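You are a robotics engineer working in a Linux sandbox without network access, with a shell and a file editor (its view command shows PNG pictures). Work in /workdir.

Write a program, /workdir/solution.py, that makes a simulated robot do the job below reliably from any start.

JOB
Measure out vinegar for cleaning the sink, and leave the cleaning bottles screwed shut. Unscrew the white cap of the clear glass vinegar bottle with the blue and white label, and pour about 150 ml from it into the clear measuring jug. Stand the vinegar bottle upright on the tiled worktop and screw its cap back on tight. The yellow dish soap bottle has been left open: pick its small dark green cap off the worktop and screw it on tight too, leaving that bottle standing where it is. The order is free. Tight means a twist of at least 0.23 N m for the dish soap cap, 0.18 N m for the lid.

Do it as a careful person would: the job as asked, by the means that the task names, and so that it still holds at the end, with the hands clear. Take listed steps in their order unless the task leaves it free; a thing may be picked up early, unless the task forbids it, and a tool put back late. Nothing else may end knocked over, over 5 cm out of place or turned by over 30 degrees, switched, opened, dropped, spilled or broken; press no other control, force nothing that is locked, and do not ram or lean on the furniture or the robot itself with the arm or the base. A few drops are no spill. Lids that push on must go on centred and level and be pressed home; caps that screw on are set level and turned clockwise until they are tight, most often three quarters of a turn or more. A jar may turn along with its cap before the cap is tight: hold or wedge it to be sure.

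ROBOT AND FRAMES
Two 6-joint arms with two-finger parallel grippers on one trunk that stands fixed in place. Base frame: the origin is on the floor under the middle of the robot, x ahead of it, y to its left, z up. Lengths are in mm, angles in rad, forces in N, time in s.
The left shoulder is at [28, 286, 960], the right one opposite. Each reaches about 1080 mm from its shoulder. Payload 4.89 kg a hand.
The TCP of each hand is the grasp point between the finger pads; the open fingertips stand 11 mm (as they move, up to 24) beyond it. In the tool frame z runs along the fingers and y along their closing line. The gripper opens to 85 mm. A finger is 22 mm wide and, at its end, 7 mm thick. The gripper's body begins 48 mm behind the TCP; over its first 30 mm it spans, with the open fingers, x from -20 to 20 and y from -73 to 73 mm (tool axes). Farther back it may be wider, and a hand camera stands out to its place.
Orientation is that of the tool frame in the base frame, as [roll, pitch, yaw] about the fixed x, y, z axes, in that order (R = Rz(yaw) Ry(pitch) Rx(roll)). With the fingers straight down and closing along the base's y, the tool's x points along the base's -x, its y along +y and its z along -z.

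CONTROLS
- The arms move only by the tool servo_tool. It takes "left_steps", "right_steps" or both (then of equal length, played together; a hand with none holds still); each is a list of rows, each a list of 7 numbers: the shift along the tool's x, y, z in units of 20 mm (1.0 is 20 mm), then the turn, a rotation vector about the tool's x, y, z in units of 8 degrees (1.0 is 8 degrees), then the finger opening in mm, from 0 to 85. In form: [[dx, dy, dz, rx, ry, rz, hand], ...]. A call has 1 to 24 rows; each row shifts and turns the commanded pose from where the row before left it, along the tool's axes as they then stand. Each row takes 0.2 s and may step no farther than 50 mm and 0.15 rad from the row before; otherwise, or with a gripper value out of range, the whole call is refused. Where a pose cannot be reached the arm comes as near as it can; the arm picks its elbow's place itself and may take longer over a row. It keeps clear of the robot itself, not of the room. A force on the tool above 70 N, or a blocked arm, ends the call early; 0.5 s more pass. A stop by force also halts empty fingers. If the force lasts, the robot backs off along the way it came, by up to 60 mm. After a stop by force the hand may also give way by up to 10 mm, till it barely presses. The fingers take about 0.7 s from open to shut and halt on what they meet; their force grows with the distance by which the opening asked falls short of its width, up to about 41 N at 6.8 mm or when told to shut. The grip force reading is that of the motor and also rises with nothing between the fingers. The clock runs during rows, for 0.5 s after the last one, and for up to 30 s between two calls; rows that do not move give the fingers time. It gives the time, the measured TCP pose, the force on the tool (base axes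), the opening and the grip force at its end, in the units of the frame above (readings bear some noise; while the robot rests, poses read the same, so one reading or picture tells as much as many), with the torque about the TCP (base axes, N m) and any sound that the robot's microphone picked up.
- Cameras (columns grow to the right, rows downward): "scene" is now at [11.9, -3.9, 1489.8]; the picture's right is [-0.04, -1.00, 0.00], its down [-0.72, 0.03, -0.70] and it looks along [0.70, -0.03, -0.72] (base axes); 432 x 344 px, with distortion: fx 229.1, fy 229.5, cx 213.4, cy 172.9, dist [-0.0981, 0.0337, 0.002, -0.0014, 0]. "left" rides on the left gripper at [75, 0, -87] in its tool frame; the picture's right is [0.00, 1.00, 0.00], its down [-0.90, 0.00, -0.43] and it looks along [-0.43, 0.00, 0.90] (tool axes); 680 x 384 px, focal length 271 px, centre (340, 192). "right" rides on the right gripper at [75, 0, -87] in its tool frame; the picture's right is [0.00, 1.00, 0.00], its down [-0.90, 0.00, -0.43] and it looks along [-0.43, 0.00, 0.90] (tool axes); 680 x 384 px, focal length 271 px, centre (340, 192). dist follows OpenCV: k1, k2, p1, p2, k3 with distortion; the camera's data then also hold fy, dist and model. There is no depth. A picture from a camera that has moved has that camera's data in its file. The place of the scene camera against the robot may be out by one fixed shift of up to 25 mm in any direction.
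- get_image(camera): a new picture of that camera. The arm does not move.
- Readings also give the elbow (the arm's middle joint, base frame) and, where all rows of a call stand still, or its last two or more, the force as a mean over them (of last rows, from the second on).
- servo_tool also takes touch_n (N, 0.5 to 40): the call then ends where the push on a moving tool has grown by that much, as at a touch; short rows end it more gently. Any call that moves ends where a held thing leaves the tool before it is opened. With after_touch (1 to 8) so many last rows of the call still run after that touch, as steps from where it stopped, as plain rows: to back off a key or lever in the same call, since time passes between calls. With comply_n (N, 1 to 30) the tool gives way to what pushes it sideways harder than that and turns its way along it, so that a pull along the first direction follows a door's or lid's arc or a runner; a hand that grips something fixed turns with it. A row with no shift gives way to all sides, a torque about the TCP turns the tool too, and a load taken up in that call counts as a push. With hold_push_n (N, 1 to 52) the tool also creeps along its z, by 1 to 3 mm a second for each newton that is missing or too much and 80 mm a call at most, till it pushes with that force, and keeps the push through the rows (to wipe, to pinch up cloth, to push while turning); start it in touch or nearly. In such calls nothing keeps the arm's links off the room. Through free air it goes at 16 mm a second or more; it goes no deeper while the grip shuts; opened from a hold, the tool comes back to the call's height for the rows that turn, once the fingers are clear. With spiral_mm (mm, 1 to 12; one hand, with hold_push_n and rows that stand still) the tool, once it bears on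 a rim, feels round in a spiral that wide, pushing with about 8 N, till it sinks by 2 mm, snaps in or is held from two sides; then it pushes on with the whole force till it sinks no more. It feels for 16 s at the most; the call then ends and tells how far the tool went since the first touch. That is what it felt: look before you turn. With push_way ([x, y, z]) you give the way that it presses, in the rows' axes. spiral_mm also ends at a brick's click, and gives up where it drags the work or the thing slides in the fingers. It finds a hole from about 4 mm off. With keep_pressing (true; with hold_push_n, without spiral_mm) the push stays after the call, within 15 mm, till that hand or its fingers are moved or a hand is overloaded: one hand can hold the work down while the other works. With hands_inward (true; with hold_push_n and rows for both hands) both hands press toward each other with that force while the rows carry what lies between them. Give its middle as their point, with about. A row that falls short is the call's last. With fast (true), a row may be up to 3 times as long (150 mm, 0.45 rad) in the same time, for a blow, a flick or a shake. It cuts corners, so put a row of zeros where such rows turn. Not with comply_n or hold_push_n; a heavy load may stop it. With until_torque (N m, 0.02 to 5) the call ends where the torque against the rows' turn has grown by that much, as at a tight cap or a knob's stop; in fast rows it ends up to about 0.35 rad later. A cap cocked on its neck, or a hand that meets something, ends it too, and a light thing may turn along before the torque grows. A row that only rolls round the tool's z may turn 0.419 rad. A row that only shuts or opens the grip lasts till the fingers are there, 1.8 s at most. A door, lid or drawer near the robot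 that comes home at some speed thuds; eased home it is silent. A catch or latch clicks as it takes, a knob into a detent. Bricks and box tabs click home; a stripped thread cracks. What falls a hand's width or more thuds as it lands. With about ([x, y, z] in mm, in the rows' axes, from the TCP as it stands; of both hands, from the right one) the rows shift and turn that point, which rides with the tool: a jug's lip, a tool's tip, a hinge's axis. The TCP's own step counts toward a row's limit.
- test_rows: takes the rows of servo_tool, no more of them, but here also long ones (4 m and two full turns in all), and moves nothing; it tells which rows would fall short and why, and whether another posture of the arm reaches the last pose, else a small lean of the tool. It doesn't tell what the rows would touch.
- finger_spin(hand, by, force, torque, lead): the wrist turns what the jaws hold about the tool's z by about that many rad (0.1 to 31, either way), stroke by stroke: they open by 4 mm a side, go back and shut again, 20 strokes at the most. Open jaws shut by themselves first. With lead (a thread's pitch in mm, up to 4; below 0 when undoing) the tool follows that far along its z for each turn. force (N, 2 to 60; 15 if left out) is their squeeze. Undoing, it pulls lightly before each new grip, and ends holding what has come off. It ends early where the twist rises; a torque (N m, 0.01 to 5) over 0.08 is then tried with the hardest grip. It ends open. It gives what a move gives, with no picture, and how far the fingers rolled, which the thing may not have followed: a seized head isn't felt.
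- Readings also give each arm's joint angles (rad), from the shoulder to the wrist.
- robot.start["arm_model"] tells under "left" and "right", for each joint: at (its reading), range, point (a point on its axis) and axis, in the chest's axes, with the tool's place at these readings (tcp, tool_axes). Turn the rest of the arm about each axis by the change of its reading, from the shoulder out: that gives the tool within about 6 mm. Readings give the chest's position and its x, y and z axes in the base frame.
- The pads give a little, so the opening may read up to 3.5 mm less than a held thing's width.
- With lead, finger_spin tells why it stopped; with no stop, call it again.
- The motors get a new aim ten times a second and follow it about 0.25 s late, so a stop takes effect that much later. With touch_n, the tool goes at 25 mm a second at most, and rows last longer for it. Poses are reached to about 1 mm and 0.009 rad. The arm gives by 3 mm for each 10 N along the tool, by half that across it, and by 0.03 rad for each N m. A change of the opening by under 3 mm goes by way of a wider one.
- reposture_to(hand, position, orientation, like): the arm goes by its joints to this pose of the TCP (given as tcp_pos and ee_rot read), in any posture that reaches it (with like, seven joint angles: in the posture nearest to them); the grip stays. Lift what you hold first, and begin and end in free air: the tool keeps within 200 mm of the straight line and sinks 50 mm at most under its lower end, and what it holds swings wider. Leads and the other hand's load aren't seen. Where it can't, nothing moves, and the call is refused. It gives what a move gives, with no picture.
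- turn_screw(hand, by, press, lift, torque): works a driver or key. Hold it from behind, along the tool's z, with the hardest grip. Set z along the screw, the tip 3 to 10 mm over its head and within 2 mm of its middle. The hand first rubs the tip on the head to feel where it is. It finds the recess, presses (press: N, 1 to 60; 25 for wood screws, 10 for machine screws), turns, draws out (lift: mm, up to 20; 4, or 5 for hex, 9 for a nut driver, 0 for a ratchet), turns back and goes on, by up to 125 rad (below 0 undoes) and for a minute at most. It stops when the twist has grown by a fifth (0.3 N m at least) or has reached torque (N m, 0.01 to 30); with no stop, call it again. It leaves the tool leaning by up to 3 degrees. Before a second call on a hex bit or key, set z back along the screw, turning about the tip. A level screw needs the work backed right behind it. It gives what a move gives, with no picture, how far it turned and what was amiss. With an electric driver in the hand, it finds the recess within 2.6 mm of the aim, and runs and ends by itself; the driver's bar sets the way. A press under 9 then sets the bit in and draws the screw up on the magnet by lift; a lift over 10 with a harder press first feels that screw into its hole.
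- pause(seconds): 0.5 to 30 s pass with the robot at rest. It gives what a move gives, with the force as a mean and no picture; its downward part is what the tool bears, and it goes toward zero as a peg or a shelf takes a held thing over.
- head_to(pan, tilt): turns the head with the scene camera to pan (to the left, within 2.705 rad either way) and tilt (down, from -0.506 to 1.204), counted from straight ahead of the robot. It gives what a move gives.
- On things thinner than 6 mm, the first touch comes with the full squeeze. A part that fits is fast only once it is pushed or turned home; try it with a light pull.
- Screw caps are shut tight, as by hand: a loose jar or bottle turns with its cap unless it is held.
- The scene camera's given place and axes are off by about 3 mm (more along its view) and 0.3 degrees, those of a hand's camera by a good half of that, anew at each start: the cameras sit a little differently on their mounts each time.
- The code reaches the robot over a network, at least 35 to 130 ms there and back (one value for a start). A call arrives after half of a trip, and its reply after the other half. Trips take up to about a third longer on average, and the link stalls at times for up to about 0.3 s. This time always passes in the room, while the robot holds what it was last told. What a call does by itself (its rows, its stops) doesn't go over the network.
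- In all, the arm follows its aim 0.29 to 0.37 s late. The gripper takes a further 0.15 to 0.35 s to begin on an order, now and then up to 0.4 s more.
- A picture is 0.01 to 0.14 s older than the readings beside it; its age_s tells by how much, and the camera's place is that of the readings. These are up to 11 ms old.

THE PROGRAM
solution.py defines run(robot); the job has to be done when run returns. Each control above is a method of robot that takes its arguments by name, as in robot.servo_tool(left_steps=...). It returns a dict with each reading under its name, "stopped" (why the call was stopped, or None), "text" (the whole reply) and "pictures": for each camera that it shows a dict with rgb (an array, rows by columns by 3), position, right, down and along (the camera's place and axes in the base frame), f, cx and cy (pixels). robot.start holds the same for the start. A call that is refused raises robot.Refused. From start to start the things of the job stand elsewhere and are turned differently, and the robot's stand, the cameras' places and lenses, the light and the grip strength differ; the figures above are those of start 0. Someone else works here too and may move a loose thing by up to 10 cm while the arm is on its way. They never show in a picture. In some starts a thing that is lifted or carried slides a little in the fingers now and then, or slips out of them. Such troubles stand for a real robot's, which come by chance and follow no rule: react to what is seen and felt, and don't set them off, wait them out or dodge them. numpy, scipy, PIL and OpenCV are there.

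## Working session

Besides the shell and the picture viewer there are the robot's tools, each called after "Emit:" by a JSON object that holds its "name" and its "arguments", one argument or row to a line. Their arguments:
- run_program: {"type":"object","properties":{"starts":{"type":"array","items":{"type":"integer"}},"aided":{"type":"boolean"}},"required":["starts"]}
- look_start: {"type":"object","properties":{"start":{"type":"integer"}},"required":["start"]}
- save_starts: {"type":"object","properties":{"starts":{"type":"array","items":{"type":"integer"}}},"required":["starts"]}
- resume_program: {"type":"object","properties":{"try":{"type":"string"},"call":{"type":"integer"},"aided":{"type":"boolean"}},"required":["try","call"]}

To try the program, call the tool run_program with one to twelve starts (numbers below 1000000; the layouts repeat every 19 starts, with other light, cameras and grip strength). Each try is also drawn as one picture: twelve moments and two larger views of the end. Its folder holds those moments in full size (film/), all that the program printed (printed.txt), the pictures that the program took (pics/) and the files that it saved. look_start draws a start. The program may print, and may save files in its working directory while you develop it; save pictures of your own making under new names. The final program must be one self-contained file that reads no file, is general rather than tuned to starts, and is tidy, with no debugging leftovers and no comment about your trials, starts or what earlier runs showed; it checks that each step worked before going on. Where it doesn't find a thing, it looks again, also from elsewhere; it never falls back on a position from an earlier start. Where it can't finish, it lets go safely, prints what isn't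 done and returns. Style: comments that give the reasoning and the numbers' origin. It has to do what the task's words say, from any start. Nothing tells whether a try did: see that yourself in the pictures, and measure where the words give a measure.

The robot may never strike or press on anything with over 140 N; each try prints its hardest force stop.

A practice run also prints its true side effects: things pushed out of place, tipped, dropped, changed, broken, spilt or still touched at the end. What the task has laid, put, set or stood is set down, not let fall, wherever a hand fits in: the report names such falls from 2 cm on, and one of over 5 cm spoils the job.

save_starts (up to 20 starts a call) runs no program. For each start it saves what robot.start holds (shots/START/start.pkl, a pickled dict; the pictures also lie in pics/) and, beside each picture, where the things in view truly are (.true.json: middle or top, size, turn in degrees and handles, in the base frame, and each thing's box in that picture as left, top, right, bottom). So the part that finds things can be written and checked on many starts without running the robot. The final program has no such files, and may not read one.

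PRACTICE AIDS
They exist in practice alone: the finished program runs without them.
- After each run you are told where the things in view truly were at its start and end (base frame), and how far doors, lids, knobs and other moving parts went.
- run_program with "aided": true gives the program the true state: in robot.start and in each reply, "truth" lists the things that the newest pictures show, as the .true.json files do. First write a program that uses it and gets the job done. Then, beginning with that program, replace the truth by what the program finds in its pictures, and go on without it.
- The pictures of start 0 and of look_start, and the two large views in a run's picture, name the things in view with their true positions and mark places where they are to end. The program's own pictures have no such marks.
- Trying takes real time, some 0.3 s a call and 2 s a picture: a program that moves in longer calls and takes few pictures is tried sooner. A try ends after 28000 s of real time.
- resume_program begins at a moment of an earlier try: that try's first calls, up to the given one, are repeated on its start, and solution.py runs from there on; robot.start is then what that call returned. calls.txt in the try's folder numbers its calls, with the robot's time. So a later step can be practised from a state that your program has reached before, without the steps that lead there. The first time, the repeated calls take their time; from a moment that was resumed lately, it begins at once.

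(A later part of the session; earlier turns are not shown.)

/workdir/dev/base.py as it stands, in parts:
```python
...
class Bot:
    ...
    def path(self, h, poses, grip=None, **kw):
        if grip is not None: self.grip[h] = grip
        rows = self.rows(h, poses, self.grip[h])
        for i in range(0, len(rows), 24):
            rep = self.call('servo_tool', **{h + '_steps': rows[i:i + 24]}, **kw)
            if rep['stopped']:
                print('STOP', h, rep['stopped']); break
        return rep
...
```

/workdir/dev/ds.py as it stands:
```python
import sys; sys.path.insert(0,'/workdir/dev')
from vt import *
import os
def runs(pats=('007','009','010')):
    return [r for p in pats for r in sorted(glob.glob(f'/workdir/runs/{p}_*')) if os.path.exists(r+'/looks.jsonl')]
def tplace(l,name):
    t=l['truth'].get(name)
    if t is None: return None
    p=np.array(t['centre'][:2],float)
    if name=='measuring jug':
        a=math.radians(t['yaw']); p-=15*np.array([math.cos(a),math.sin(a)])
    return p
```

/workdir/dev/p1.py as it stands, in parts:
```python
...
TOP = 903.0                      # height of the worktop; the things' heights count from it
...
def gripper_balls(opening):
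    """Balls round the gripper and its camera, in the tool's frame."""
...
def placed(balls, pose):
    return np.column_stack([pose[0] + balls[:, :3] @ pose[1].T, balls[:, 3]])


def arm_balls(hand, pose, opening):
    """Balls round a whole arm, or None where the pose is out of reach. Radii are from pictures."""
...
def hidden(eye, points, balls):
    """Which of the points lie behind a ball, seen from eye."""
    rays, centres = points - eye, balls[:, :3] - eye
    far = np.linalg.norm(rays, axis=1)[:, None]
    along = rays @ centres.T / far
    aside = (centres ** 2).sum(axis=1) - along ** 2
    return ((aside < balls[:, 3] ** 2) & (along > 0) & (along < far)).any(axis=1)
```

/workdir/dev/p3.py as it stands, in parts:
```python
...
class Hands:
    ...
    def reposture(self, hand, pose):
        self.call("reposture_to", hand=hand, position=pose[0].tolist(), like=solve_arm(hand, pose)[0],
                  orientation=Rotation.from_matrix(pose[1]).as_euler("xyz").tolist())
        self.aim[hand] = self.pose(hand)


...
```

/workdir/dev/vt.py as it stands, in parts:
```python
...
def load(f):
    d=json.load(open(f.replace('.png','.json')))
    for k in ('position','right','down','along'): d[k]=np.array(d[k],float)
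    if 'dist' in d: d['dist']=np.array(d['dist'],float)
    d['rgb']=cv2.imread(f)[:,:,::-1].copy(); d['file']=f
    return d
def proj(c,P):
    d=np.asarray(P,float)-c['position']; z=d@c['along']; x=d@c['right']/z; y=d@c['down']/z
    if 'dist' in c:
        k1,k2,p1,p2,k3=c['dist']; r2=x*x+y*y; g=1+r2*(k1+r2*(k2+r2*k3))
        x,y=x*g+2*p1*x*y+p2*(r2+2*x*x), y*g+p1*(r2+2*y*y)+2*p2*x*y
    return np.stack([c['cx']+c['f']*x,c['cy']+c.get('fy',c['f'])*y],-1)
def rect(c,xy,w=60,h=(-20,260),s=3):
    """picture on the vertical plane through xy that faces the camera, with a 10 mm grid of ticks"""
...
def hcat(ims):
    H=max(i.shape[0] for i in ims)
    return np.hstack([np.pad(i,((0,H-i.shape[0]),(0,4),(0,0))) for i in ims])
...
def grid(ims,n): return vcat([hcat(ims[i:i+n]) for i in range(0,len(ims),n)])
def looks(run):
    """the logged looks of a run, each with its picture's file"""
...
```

```bash
cd /workdir; cat > /tmp/b.py <<'E'
import sys; sys.path.insert(0,'/workdir/dev')
from ds import *
ims=[]
for r in runs()[5:8]:
    L=looks(r)
    S=[l for l in L if l['tag']=='survey' and l['cam']!='scene']
    for l in S[1:]:
        c=load(l['file']); lg=np.log(cv2.GaussianBlur(c['rgb'].astype(np.float32),(0,0),0.8)+10)
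        ims.append(c['rgb'][:,:,::-1])
        ims.append(cv2.applyColorMap(np.clip((lg[...,0]-lg[...,2]+0.1)*400,0,255).astype(np.uint8),cv2.COLORMAP_TURBO))
        ims.append(cv2.applyColorMap(np.clip((lg[...,0]-lg[...,1]+0.1)*600,0,255).astype(np.uint8),cv2.COLORMAP_TURBO))
cv2.imwrite('/tmp/m.png',grid(ims[:12],3))
E
python3 /tmp/b.py
```

```text
(no output)
```

View /tmp/m.png

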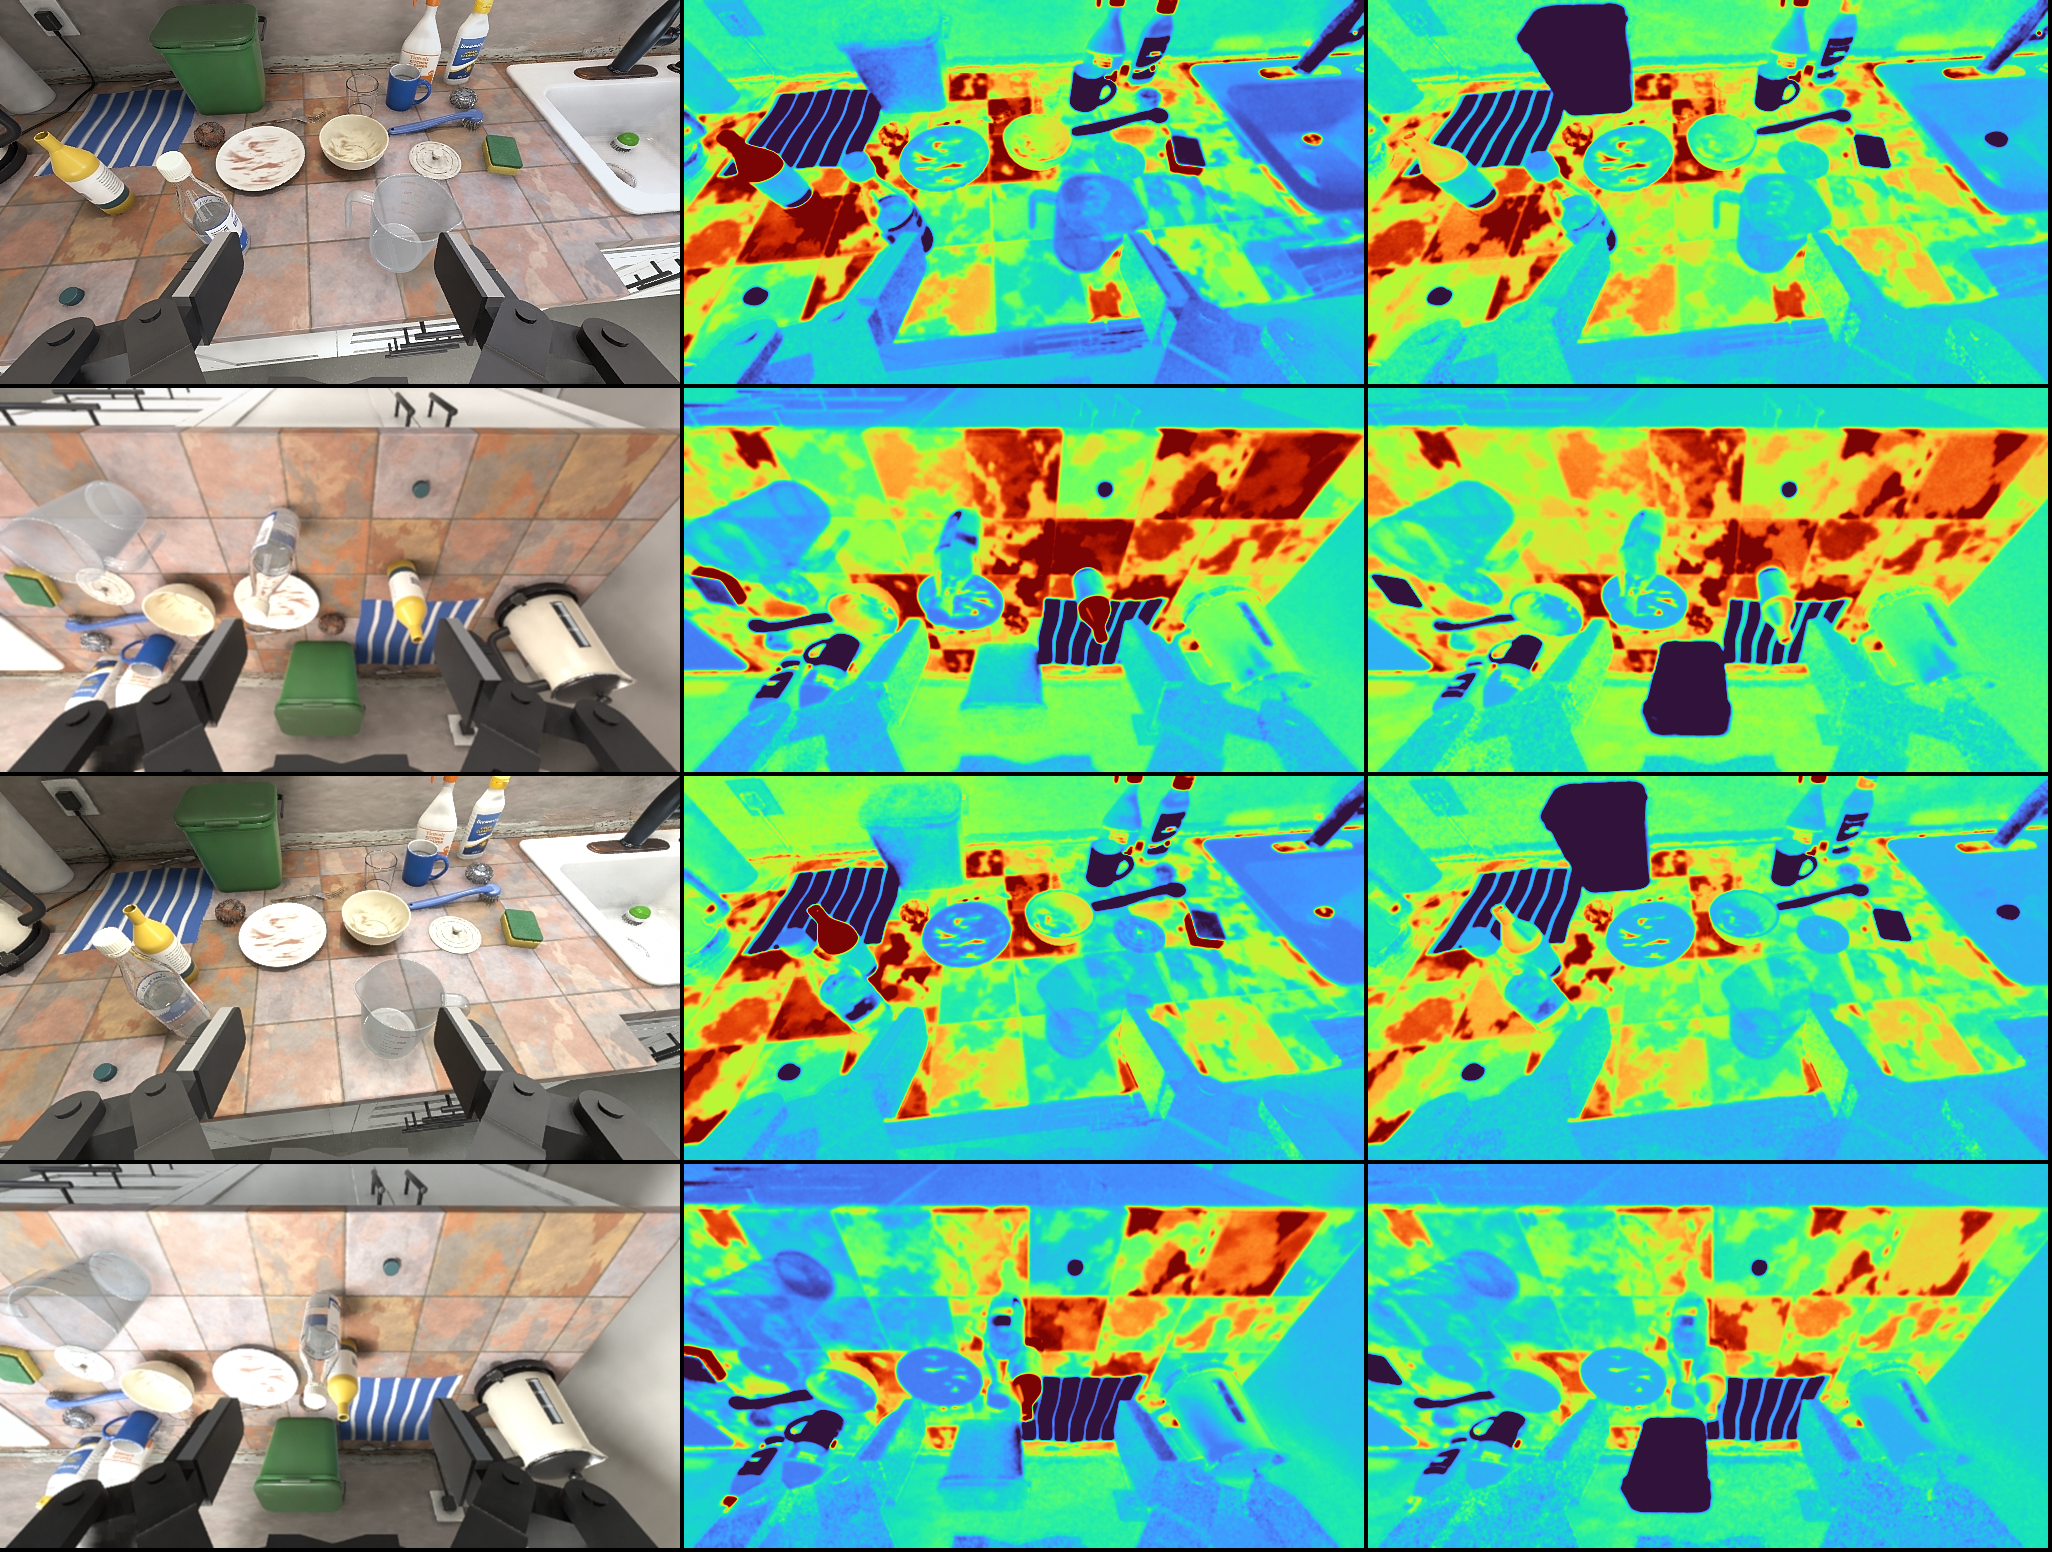

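```bash
cd /workdir; cat > /tmp/b.py <<'E'
import sys; sys.path.insert(0,'/workdir/dev')
from ds import *
out=[]
for name,tags,cam,w,h in (('vinegar bottle',('off_vinegar bottle',),'right',50,(-40,260)),('vinegar bottle',('over_vinegar bottle',),'right',50,(-40,260)),('dish soap bottle',('off_dish soap bottle',),'right',50,(-40,260)),('dish soap bottle',('over_dish soap bottle',),'right',50,(-40,260)),('measuring jug',('survey',),'right',80,(-80,220))):
    acc=[]
    for r in runs():
        for l in looks(r):
            if l['tag'] in tags and l['cam']==cam:
                acc.append(rect(load(l['file']),tplace(l,name),w,h,3).astype(float))
    out.append(np.mean(acc,0).astype(np.uint8))
cv2.imwrite('/tmp/m.png',hcat(out))
ims=[]
for r in runs()[5:9]:
    for l in looks(r):
        if l['tag'] in ('over_vinegar bottle','off_vinegar bottle','at_vinegar bottle') and l['cam']=='right': ims.append(cv2.imread(l['file']))
cv2.imwrite('/tmp/m2.png',grid(ims,3))
E
python3 /tmp/b.py
```

```text
(no output)
```

View /tmp/m.png

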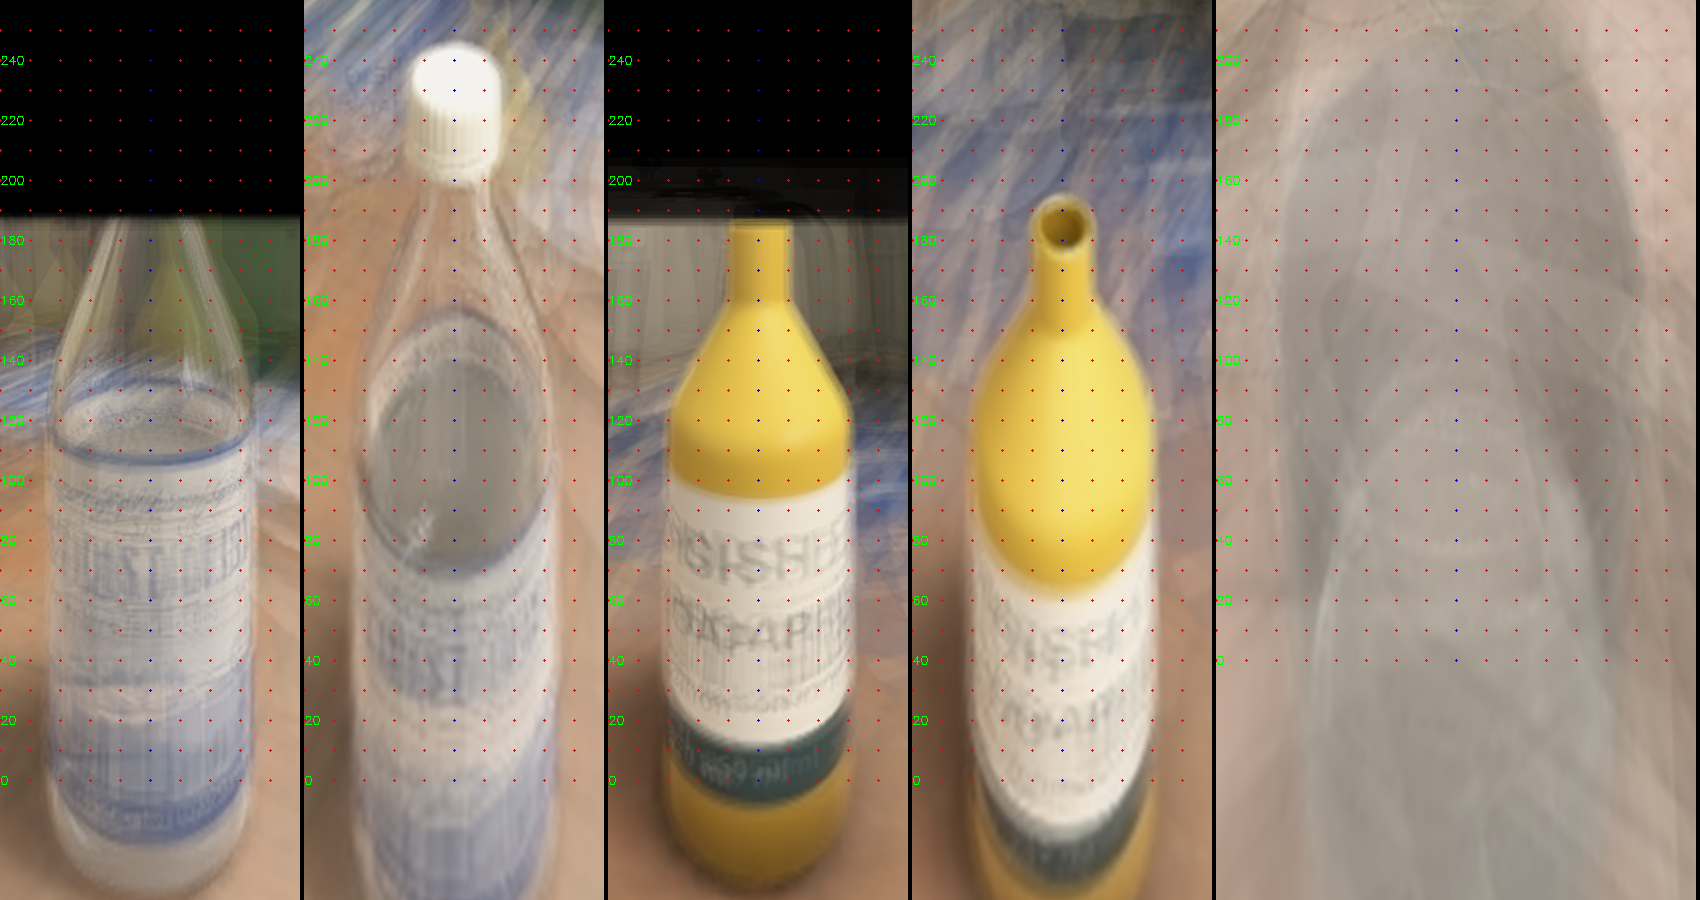

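View /tmp/m2.png

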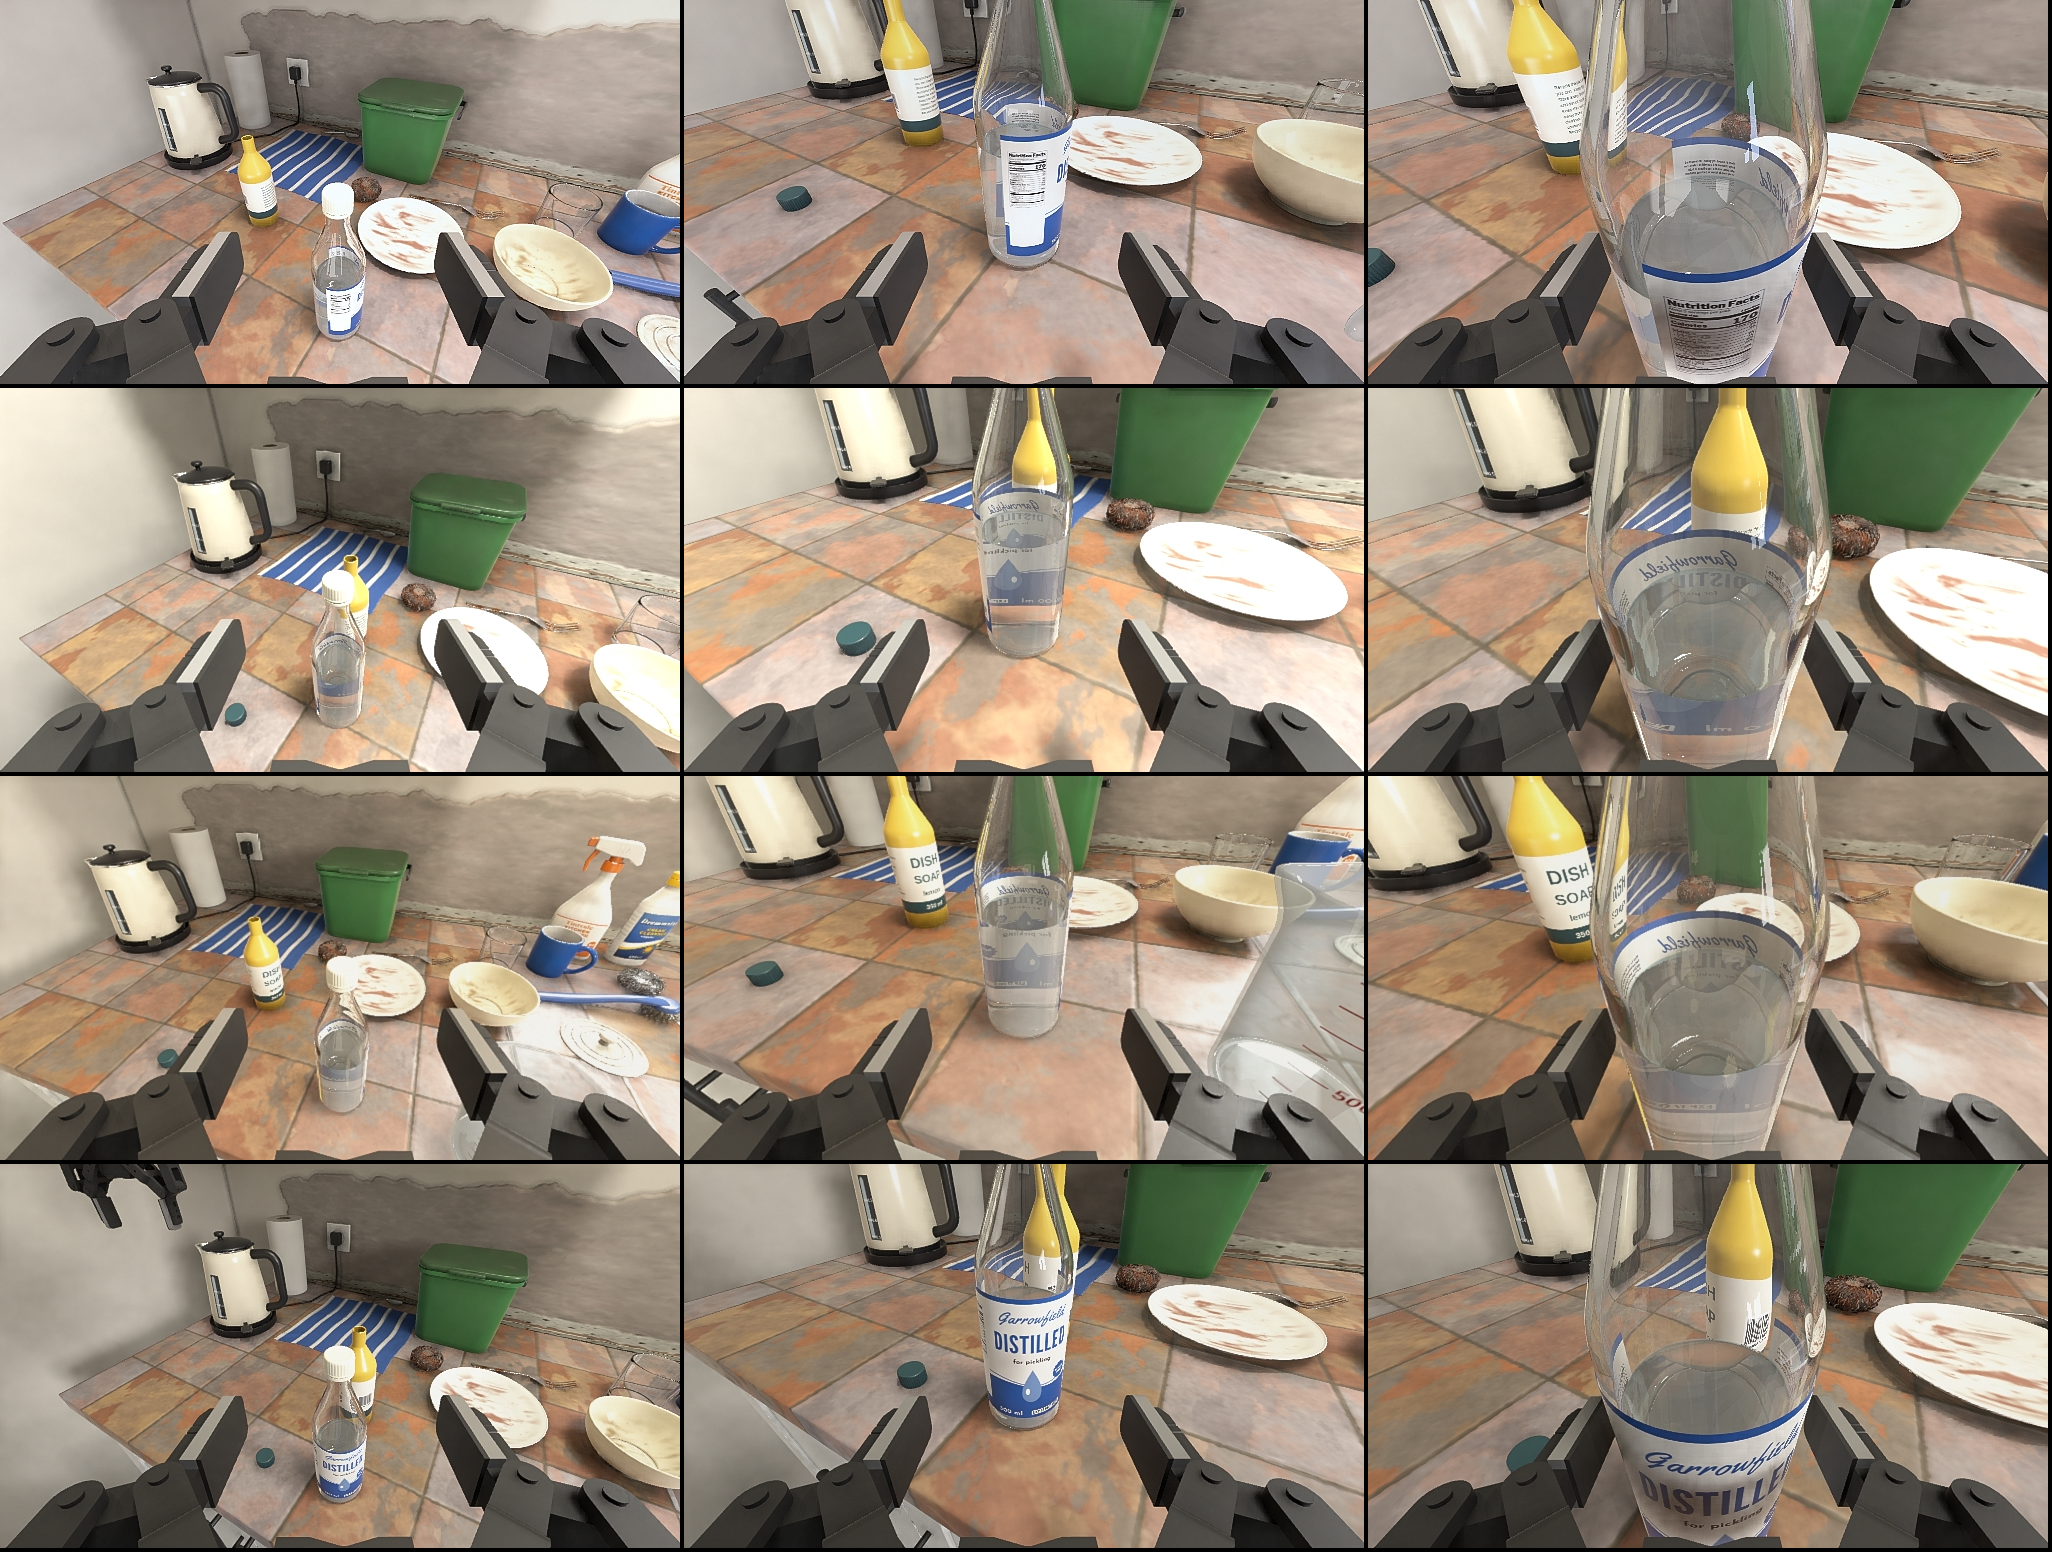

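```bash
cd /workdir; cat > /tmp/b.py <<'E'
import sys; sys.path.insert(0,'/workdir/dev')
from ds import *
def tensor(c,s=0.8):
    lg=np.log(cv2.GaussianBlur(c['rgb'].astype(np.float32),(0,0),s)+20)
    f=np.dstack([lg.mean(2),2*(lg[...,0]-lg[...,1]),2*(lg[...,1]-lg[...,2])])
    gx=cv2.Sobel(f,-1,1,0,scale=1/8); gy=cv2.Sobel(f,-1,0,1,scale=1/8)
    xx,yy,xy=(gx*gx).sum(2),(gy*gy).sum(2),(gx*gy).sum(2)
    e=xx+yy+0.03**2
    return np.dstack([(xx-yy)/e,2*xy/e])
def samp(m,uv):
    sh=uv.shape[:-1]; uv=(uv.reshape(sh[0],-1,2)-0.5).astype(np.float32)
    return cv2.remap(m,uv,None,cv2.INTER_LINEAR).reshape(*sh,-1)
out=[]
for name,tags,rmax,zmax in (('vinegar bottle',('off_vinegar bottle','over_vinegar bottle','survey'),40,245),('dish soap bottle',('off_dish soap bottle','over_dish soap bottle','survey'),40,245),('measuring jug',('survey','watch'),70,245)):
    R,Z=np.meshgrid(np.arange(5,rmax,1.),np.arange(zmax,-10,-1.))
    acc=[0,0]; n=0
    for r in runs():
        for l in looks(r):
            if l['tag'] in tags and l['cam']!='scene':
                c=load(l['file']); T=tensor(c); p=tplace(l,name); d=c['position'][:2]-p; a0=math.atan2(d[1],d[0])
                for k in (0,1):
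                    a=a0+k*np.pi+np.linspace(-1.3,1.3,14)
                    f=lambda a: proj(c,np.stack([p[0]+R[...,None]*np.cos(a),p[1]+R[...,None]*np.sin(a),903+Z[...,None]+0*a],-1))
                    uv=f(a); t=f(a+0.01)-uv; th=np.arctan2(t[...,1],t[...,0])
                    s=samp(T,uv); acc[k]=acc[k]-(s[...,0]*np.cos(2*th)+s[...,1]*np.sin(2*th)).mean(-1)
                n+=1
    for k in (0,1):
        A=acc[k]/n
        im=cv2.applyColorMap(np.clip(A*500,0,255).astype(np.uint8),cv2.COLORMAP_TURBO); im=cv2.resize(im,None,fx=4,fy=4,interpolation=cv2.INTER_NEAREST)
        for z in range(0,zmax,20): cv2.putText(im,str(z),(0,(zmax-z)*4+6),0,0.4,(255,255,255),1)
        out.append(im)
        mx=cv2.dilate(A.astype(np.float32),np.ones((7,7)))
        print(name,'near' if k==0 else 'far',[(R[i,j],Z[i,j],round(A[i,j],2)) for i,j in zip(*np.where((A.astype(np.float32)==mx)&(A>0.17)))])
cv2.imwrite('/tmp/m.png',hcat(out))
E
python3 /tmp/b.py | sed 's/np.float64//g'
```

```text
vinegar bottle near [((13.0), (233.0), (0.37)), ((15.0), (213.0), (0.35)), ((33.0), (119.0), (0.4)), ((31.0), (110.0), (0.34)), ((34.0), (82.0), (0.31)), ((32.0), (60.0), (0.3)), ((13.0), (45.0), (0.2)), ((32.0), (3.0), (0.63))]
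vinegar bottle far [((14.0), (236.0), (0.44)), ((13.0), (127.0), (0.23)), ((27.0), (126.0), (0.44)), ((26.0), (108.0), (0.35))]
dish soap bottle near [((7.0), (185.0), (0.38)), ((29.0), (109.0), (0.87)), ((31.0), (84.0), (0.19)), ((30.0), (76.0), (0.21)), ((30.0), (40.0), (0.75)), ((27.0), (20.0), (0.75)), ((29.0), (1.0), (0.76))]
dish soap bottle far [((8.0), (186.0), (0.58)), ((26.0), (131.0), (0.28))]
measuring jug near [((59.0), (142.0), (0.33)), ((49.0), (0.0), (0.48))]
measuring jug far [((58.0), (146.0), (0.32)), ((48.0), (3.0), (0.44))]
```

View /tmp/m.png

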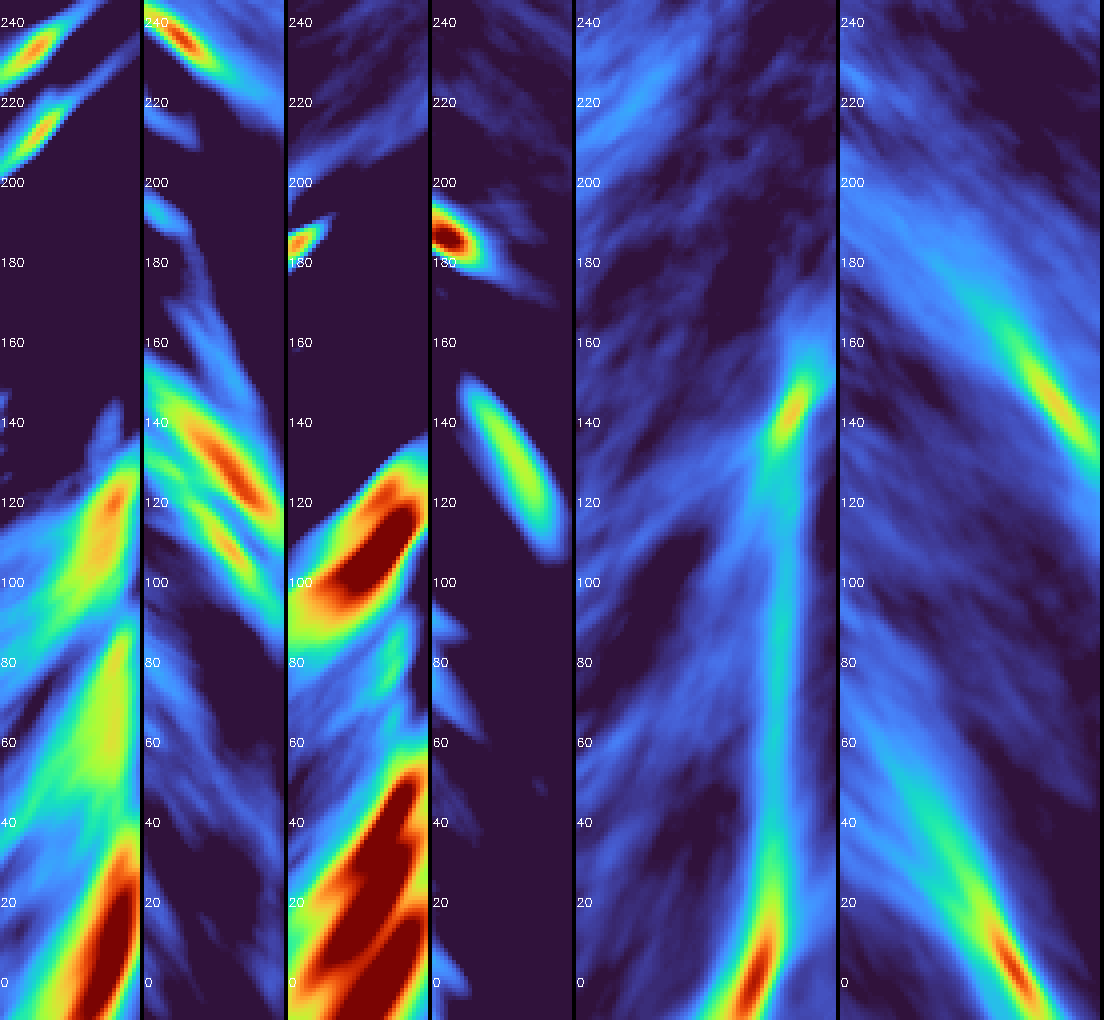

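```bash
cd /workdir; cat > dev/p2.py <<'E'


# ---------------------------------------------------------------------------- the things

# Colours are taken as (log brightness, log red/green, log green/blue), so that exposure and colour
# cast drop out of every difference. A cue weighs the step from outside an outline to inside it;
# its length is one over the step that counts in full.
PLAIN = (0.0, 0.0, 0.0)
GREYER = (0.0, -12.0, -12.0)     # glass and label against the reddish tiles
BRIGHTER = (6.0, 0.0, 0.0)
YELLOWER = (0.0, 0.0, 3.0)
GREENER = (0.0, -4.0, 0.0)


def wall(low, high, n, cue=PLAIN):
    """n samples on either flank of a round wall from low to high, each given as (radius, height).

    A sample is (radius, height, slope, flank, angle from the side that faces the camera, cue).
    """
    slope = (high[0] - low[0]) / (high[1] - low[1])
    heights = low[1] + (np.arange(n) + 0.5) / n * (high[1] - low[1])
    return [(low[0] + slope * (z - low[1]), z, slope, flank, 0.0, *cue) for z in heights for flank in (-1, 1)]


def arc(radius, height, n, cue=PLAIN, middle=0.0, span=2.8):
    """n samples on a level circle, by default on its half that faces the camera."""
    return [(radius, height, 0.0, 0, middle + span * ((i + 0.5) / n - 0.5), *cue) for i in range(n)]


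def far_arc(radius, height, n, cue=PLAIN):
    return arc(radius, height, n, cue, math.pi, 3.3)


@dataclass(frozen=True, eq=False)
class Thing:
    """A round thing of the job; all sizes are measured from pictures."""
    name: str
    height: float
    width: float
    hull: tuple      # (radius, height) of upright cylinders that enclose it
    outline: list


VINEGAR = Thing("vinegar bottle", 233.0, 66.0, ((34, 150), (26, 185), (17, 237)),
                arc(32, 2, 10, GREYER) + wall((33, 5), (33, 120), 12, GREYER)       # foot, label
                + arc(33, 120, 6) + far_arc(30, 122, 6)                             # label's top
                + wall((32, 135), (14, 190), 5)                                     # shoulder
                + arc(16, 216, 4, BRIGHTER) + wall((16, 217), (16, 235), 2, BRIGHTER)
                + far_arc(15, 236, 6, BRIGHTER))                                    # white cap
SOAP = Thing("dish soap bottle", 186.0, 60.0, ((31, 145), (15, 190)),
             arc(29.5, 1, 8) + wall((30, 5), (30, 110), 8)
             + arc(30, 40, 6, BRIGHTER, span=2.2) + arc(30, 110, 8, YELLOWER, span=2.4)   # label
             + wall((29, 125), (12, 158), 4, YELLOWER) + wall((10.5, 168), (10.5, 186), 2, YELLOWER))
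JUG = Thing("measuring jug", 145.0, 120.0, ((60, 145),),
            arc(48.5, 1, 14, GREYER) + far_arc(48, 3, 12) + wall((49, 5), (59, 144), 10, GREYER)
            + arc(59, 144, 12) + far_arc(59, 145, 16, GREYER))
WHITE_CAP = Thing("white cap", 18.0, 32.0, ((16, 18),),
                  arc(16, 0, 10, BRIGHTER) + wall((16, 1), (16, 17), 2, BRIGHTER) + far_arc(15.5, 18, 12, BRIGHTER))
GREEN_CAP = Thing("green cap", 16.0, 27.0, ((14, 16),),
                  arc(13.5, 0, 10, GREENER) + wall((13.5, 1), (13.5, 15), 2, GREENER) + far_arc(13, 16, 12, GREENER))


# ---------------------------------------------------------------------------- seeing

class View:
    """A picture of a hand camera, ready for matching outlines; balls cover the robot in it."""

    def __init__(self, picture, balls):
        self.eye = np.array(picture["position"], float)
        self.axes = np.array([picture["right"], picture["down"], picture["along"]], float)
        self.focal = picture["f"]
        self.middle = np.array([picture["cx"], picture["cy"]]) - 0.5      # pixel 0 spans 0 to 1
        red, green, blue = cv2.split(np.log(cv2.GaussianBlur(np.float32(picture["rgb"]), (0, 0), 0.8) + 20))
        self.colour = cv2.merge([(red + green + blue) / 3, red - green, green - blue])
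        # Edges as (cos, sin) of twice their normal's angle, so that either polarity counts and
        # clutter averages out. Steps under 3 % a pixel, about the grain, count less.
        dx, dy = (cv2.Sobel(self.colour, -1, *order, scale=1 / 8) * np.float32([1, 2, 2])
                  for order in ((1, 0), (0, 1)))
        xx, yy, xy = (dx * dx).sum(axis=2), (dy * dy).sum(axis=2), (dx * dy).sum(axis=2)
        self.edges = cv2.GaussianBlur(cv2.merge([xx - yy, 2 * xy]) / (xx + yy + 0.03 ** 2)[..., None], (0, 0), 0.8)
        rows, columns = red.shape
        v, u = np.mgrid[1.5:rows:4, 1.5:columns:4]
        rays = np.dstack([u - self.middle[0], v - self.middle[1], np.full(u.shape, self.focal)]) @ self.axes
        covered = hidden(self.eye, self.eye + 10 * rays.reshape(-1, 3), balls).reshape(u.shape)
        self.free = cv2.resize(np.float32(~covered), (columns, rows))
        self.free[:3] = self.free[-3:] = self.free[:, :3] = self.free[:, -3:] = 0

    def pixels(self, points):
        seen = (points - self.eye) @ self.axes.T
        return np.float32(self.middle + self.focal * seen[..., :2] / np.maximum(seen[..., 2:], 1e-3))

    @staticmethod
    def sample(layer, pixels):
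        return cv2.remap(layer, pixels, None, cv2.INTER_LINEAR)

    def along(self, points, tangents, cues):
        """(seen, edge, cue) at samples of curves that have their inside on the left."""
        pixels = self.pixels(points)
        way = self.pixels(points + tangents) - pixels
        out = way[..., ::-1] * np.float32([-1, 1]) / (np.linalg.norm(way, axis=2, keepdims=True) + 1e-6)
        edges = self.sample(self.edges, pixels)
        edge = edges[..., 0] * (out[..., 0] ** 2 - out[..., 1] ** 2) + edges[..., 1] * 2 * out.prod(axis=2)
        step = self.sample(self.colour, pixels - 2 * out) - self.sample(self.colour, pixels + 2 * out)
        return self.sample(self.free, pixels), edge, np.tanh((step * cues).sum(axis=2))

    def match(self, outline, places):
        """For each place: samples in sight, their edge sum, those with a cue, their cue sum."""
        outline = np.array(outline)
        (radius, height, slope, flank, angle), cues = outline.T[:5], outline[:, 5:]
        toward = (self.eye[:2] - places).T[..., None]
        # The line of sight grazes a cone where the cosine of the angle is this.
        grazing = (radius + slope * (self.eye[2] - TOP - height)) / (np.hypot(*toward) + 1e-6)
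        angle = np.arctan2(toward[1], toward[0]) + angle + flank * np.arccos(np.clip(grazing, -1, 1))
        cos, sin, level = np.cos(angle), np.sin(angle), flank == 0
        points = np.dstack([places[:, :1] + radius * cos, places[:, 1:] + radius * sin, TOP + height + 0 * cos])
        tangents = np.dstack([flank * slope * cos - level * sin, flank * slope * sin + level * cos, flank + 0 * cos])
        seen, edge, cue = self.along(points, tangents, cues)
        seen = seen * (level | (abs(grazing) < 1))
        return np.array([(seen * term).sum(axis=1) for term in (1, edge, cues.any(axis=1), cue)])
E
cat > dev/vs.py <<'E'
"""offline harness: the program's parts plus the dataset"""
from ds import *
import time
exec(open('/workdir/dev/p1.py').read()+open('/workdir/dev/p2.py').read())
TN={VINEGAR:'vinegar bottle',SOAP:'dish soap bottle',JUG:'measuring jug',GREEN_CAP:'dish soap cap',WHITE_CAP:'lid'}
def rpose(l,hand):
    r=l['reading']; return np.array(r[hand+'_tcp_pos'],float),Rotation.from_euler('xyz',r[hand+'_ee_rot']).as_matrix()
def rballs(l,hands=('left','right')):
    B=[]
    for hand in hands:
        pose=rpose(l,hand); w=l['reading'][hand+'_grip_width']
        b=arm_balls(hand,pose,w) if hand!=l['cam'] else placed(gripper_balls(w)[6:-1],pose)
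        if b is None: b=placed(gripper_balls(w),pose)
        B.append(b)
    return np.vstack(B)
def mkview(l,**k):
    c=load(l['file']); v=View(c,rballs(l,**k)); v.c=c; return v
E
cat > /tmp/c.py <<'E'
import sys; sys.path.insert(0,'/workdir/dev')
from vs import *
L=looks(runs()[6]); ims=[]
for l in L:
    if l['tag'] in('survey','watch','lid','over_vinegar bottle','mouth_vinegar bottle','pour0') and l['cam']!='scene':
        t=time.time(); v=mkview(l); print(time.time()-t)
        im=v.c['rgb'][:,:,::-1].copy(); im[...,2]=np.where(v.free<0.5,im[...,2]*0.5+127,im[...,2]); ims.append(im)
cv2.imwrite('/tmp/m.png',grid(ims,3))
P=np.random.rand(20000,2)*300+[400,0]
t=time.time(); v.match(JUG.outline,P); print('match',time.time()-t)
E
python3 /tmp/c.py
```

```text
Traceback (most recent call last):
  File "/tmp/c.py", line 6, in <module>
    t=time.time(); v=mkview(l); print(time.time()-t)
                     ~~~~~~^^^
  File "/workdir/dev/vs.py", line 17, in mkview
    c=load(l['file']); v=View(c,rballs(l,**k)); v.c=c; return v
                                ~~~~~~^^^^^^^
  File "/workdir/dev/vs.py", line 11, in rballs
    pose=rpose(l,hand); w=l['reading'][hand+'_grip_width']
  File "/workdir/dev/vs.py", line 7, in rpose
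    r=l['reading']; return np.array(r[hand+'_tcp_pos'],float),Rotation.from_euler('xyz',r[hand+'_ee_rot']).as_matrix()
                                    ~^^^^^^^^^^^^^^^^^
KeyError: 'left_tcp_pos'
```

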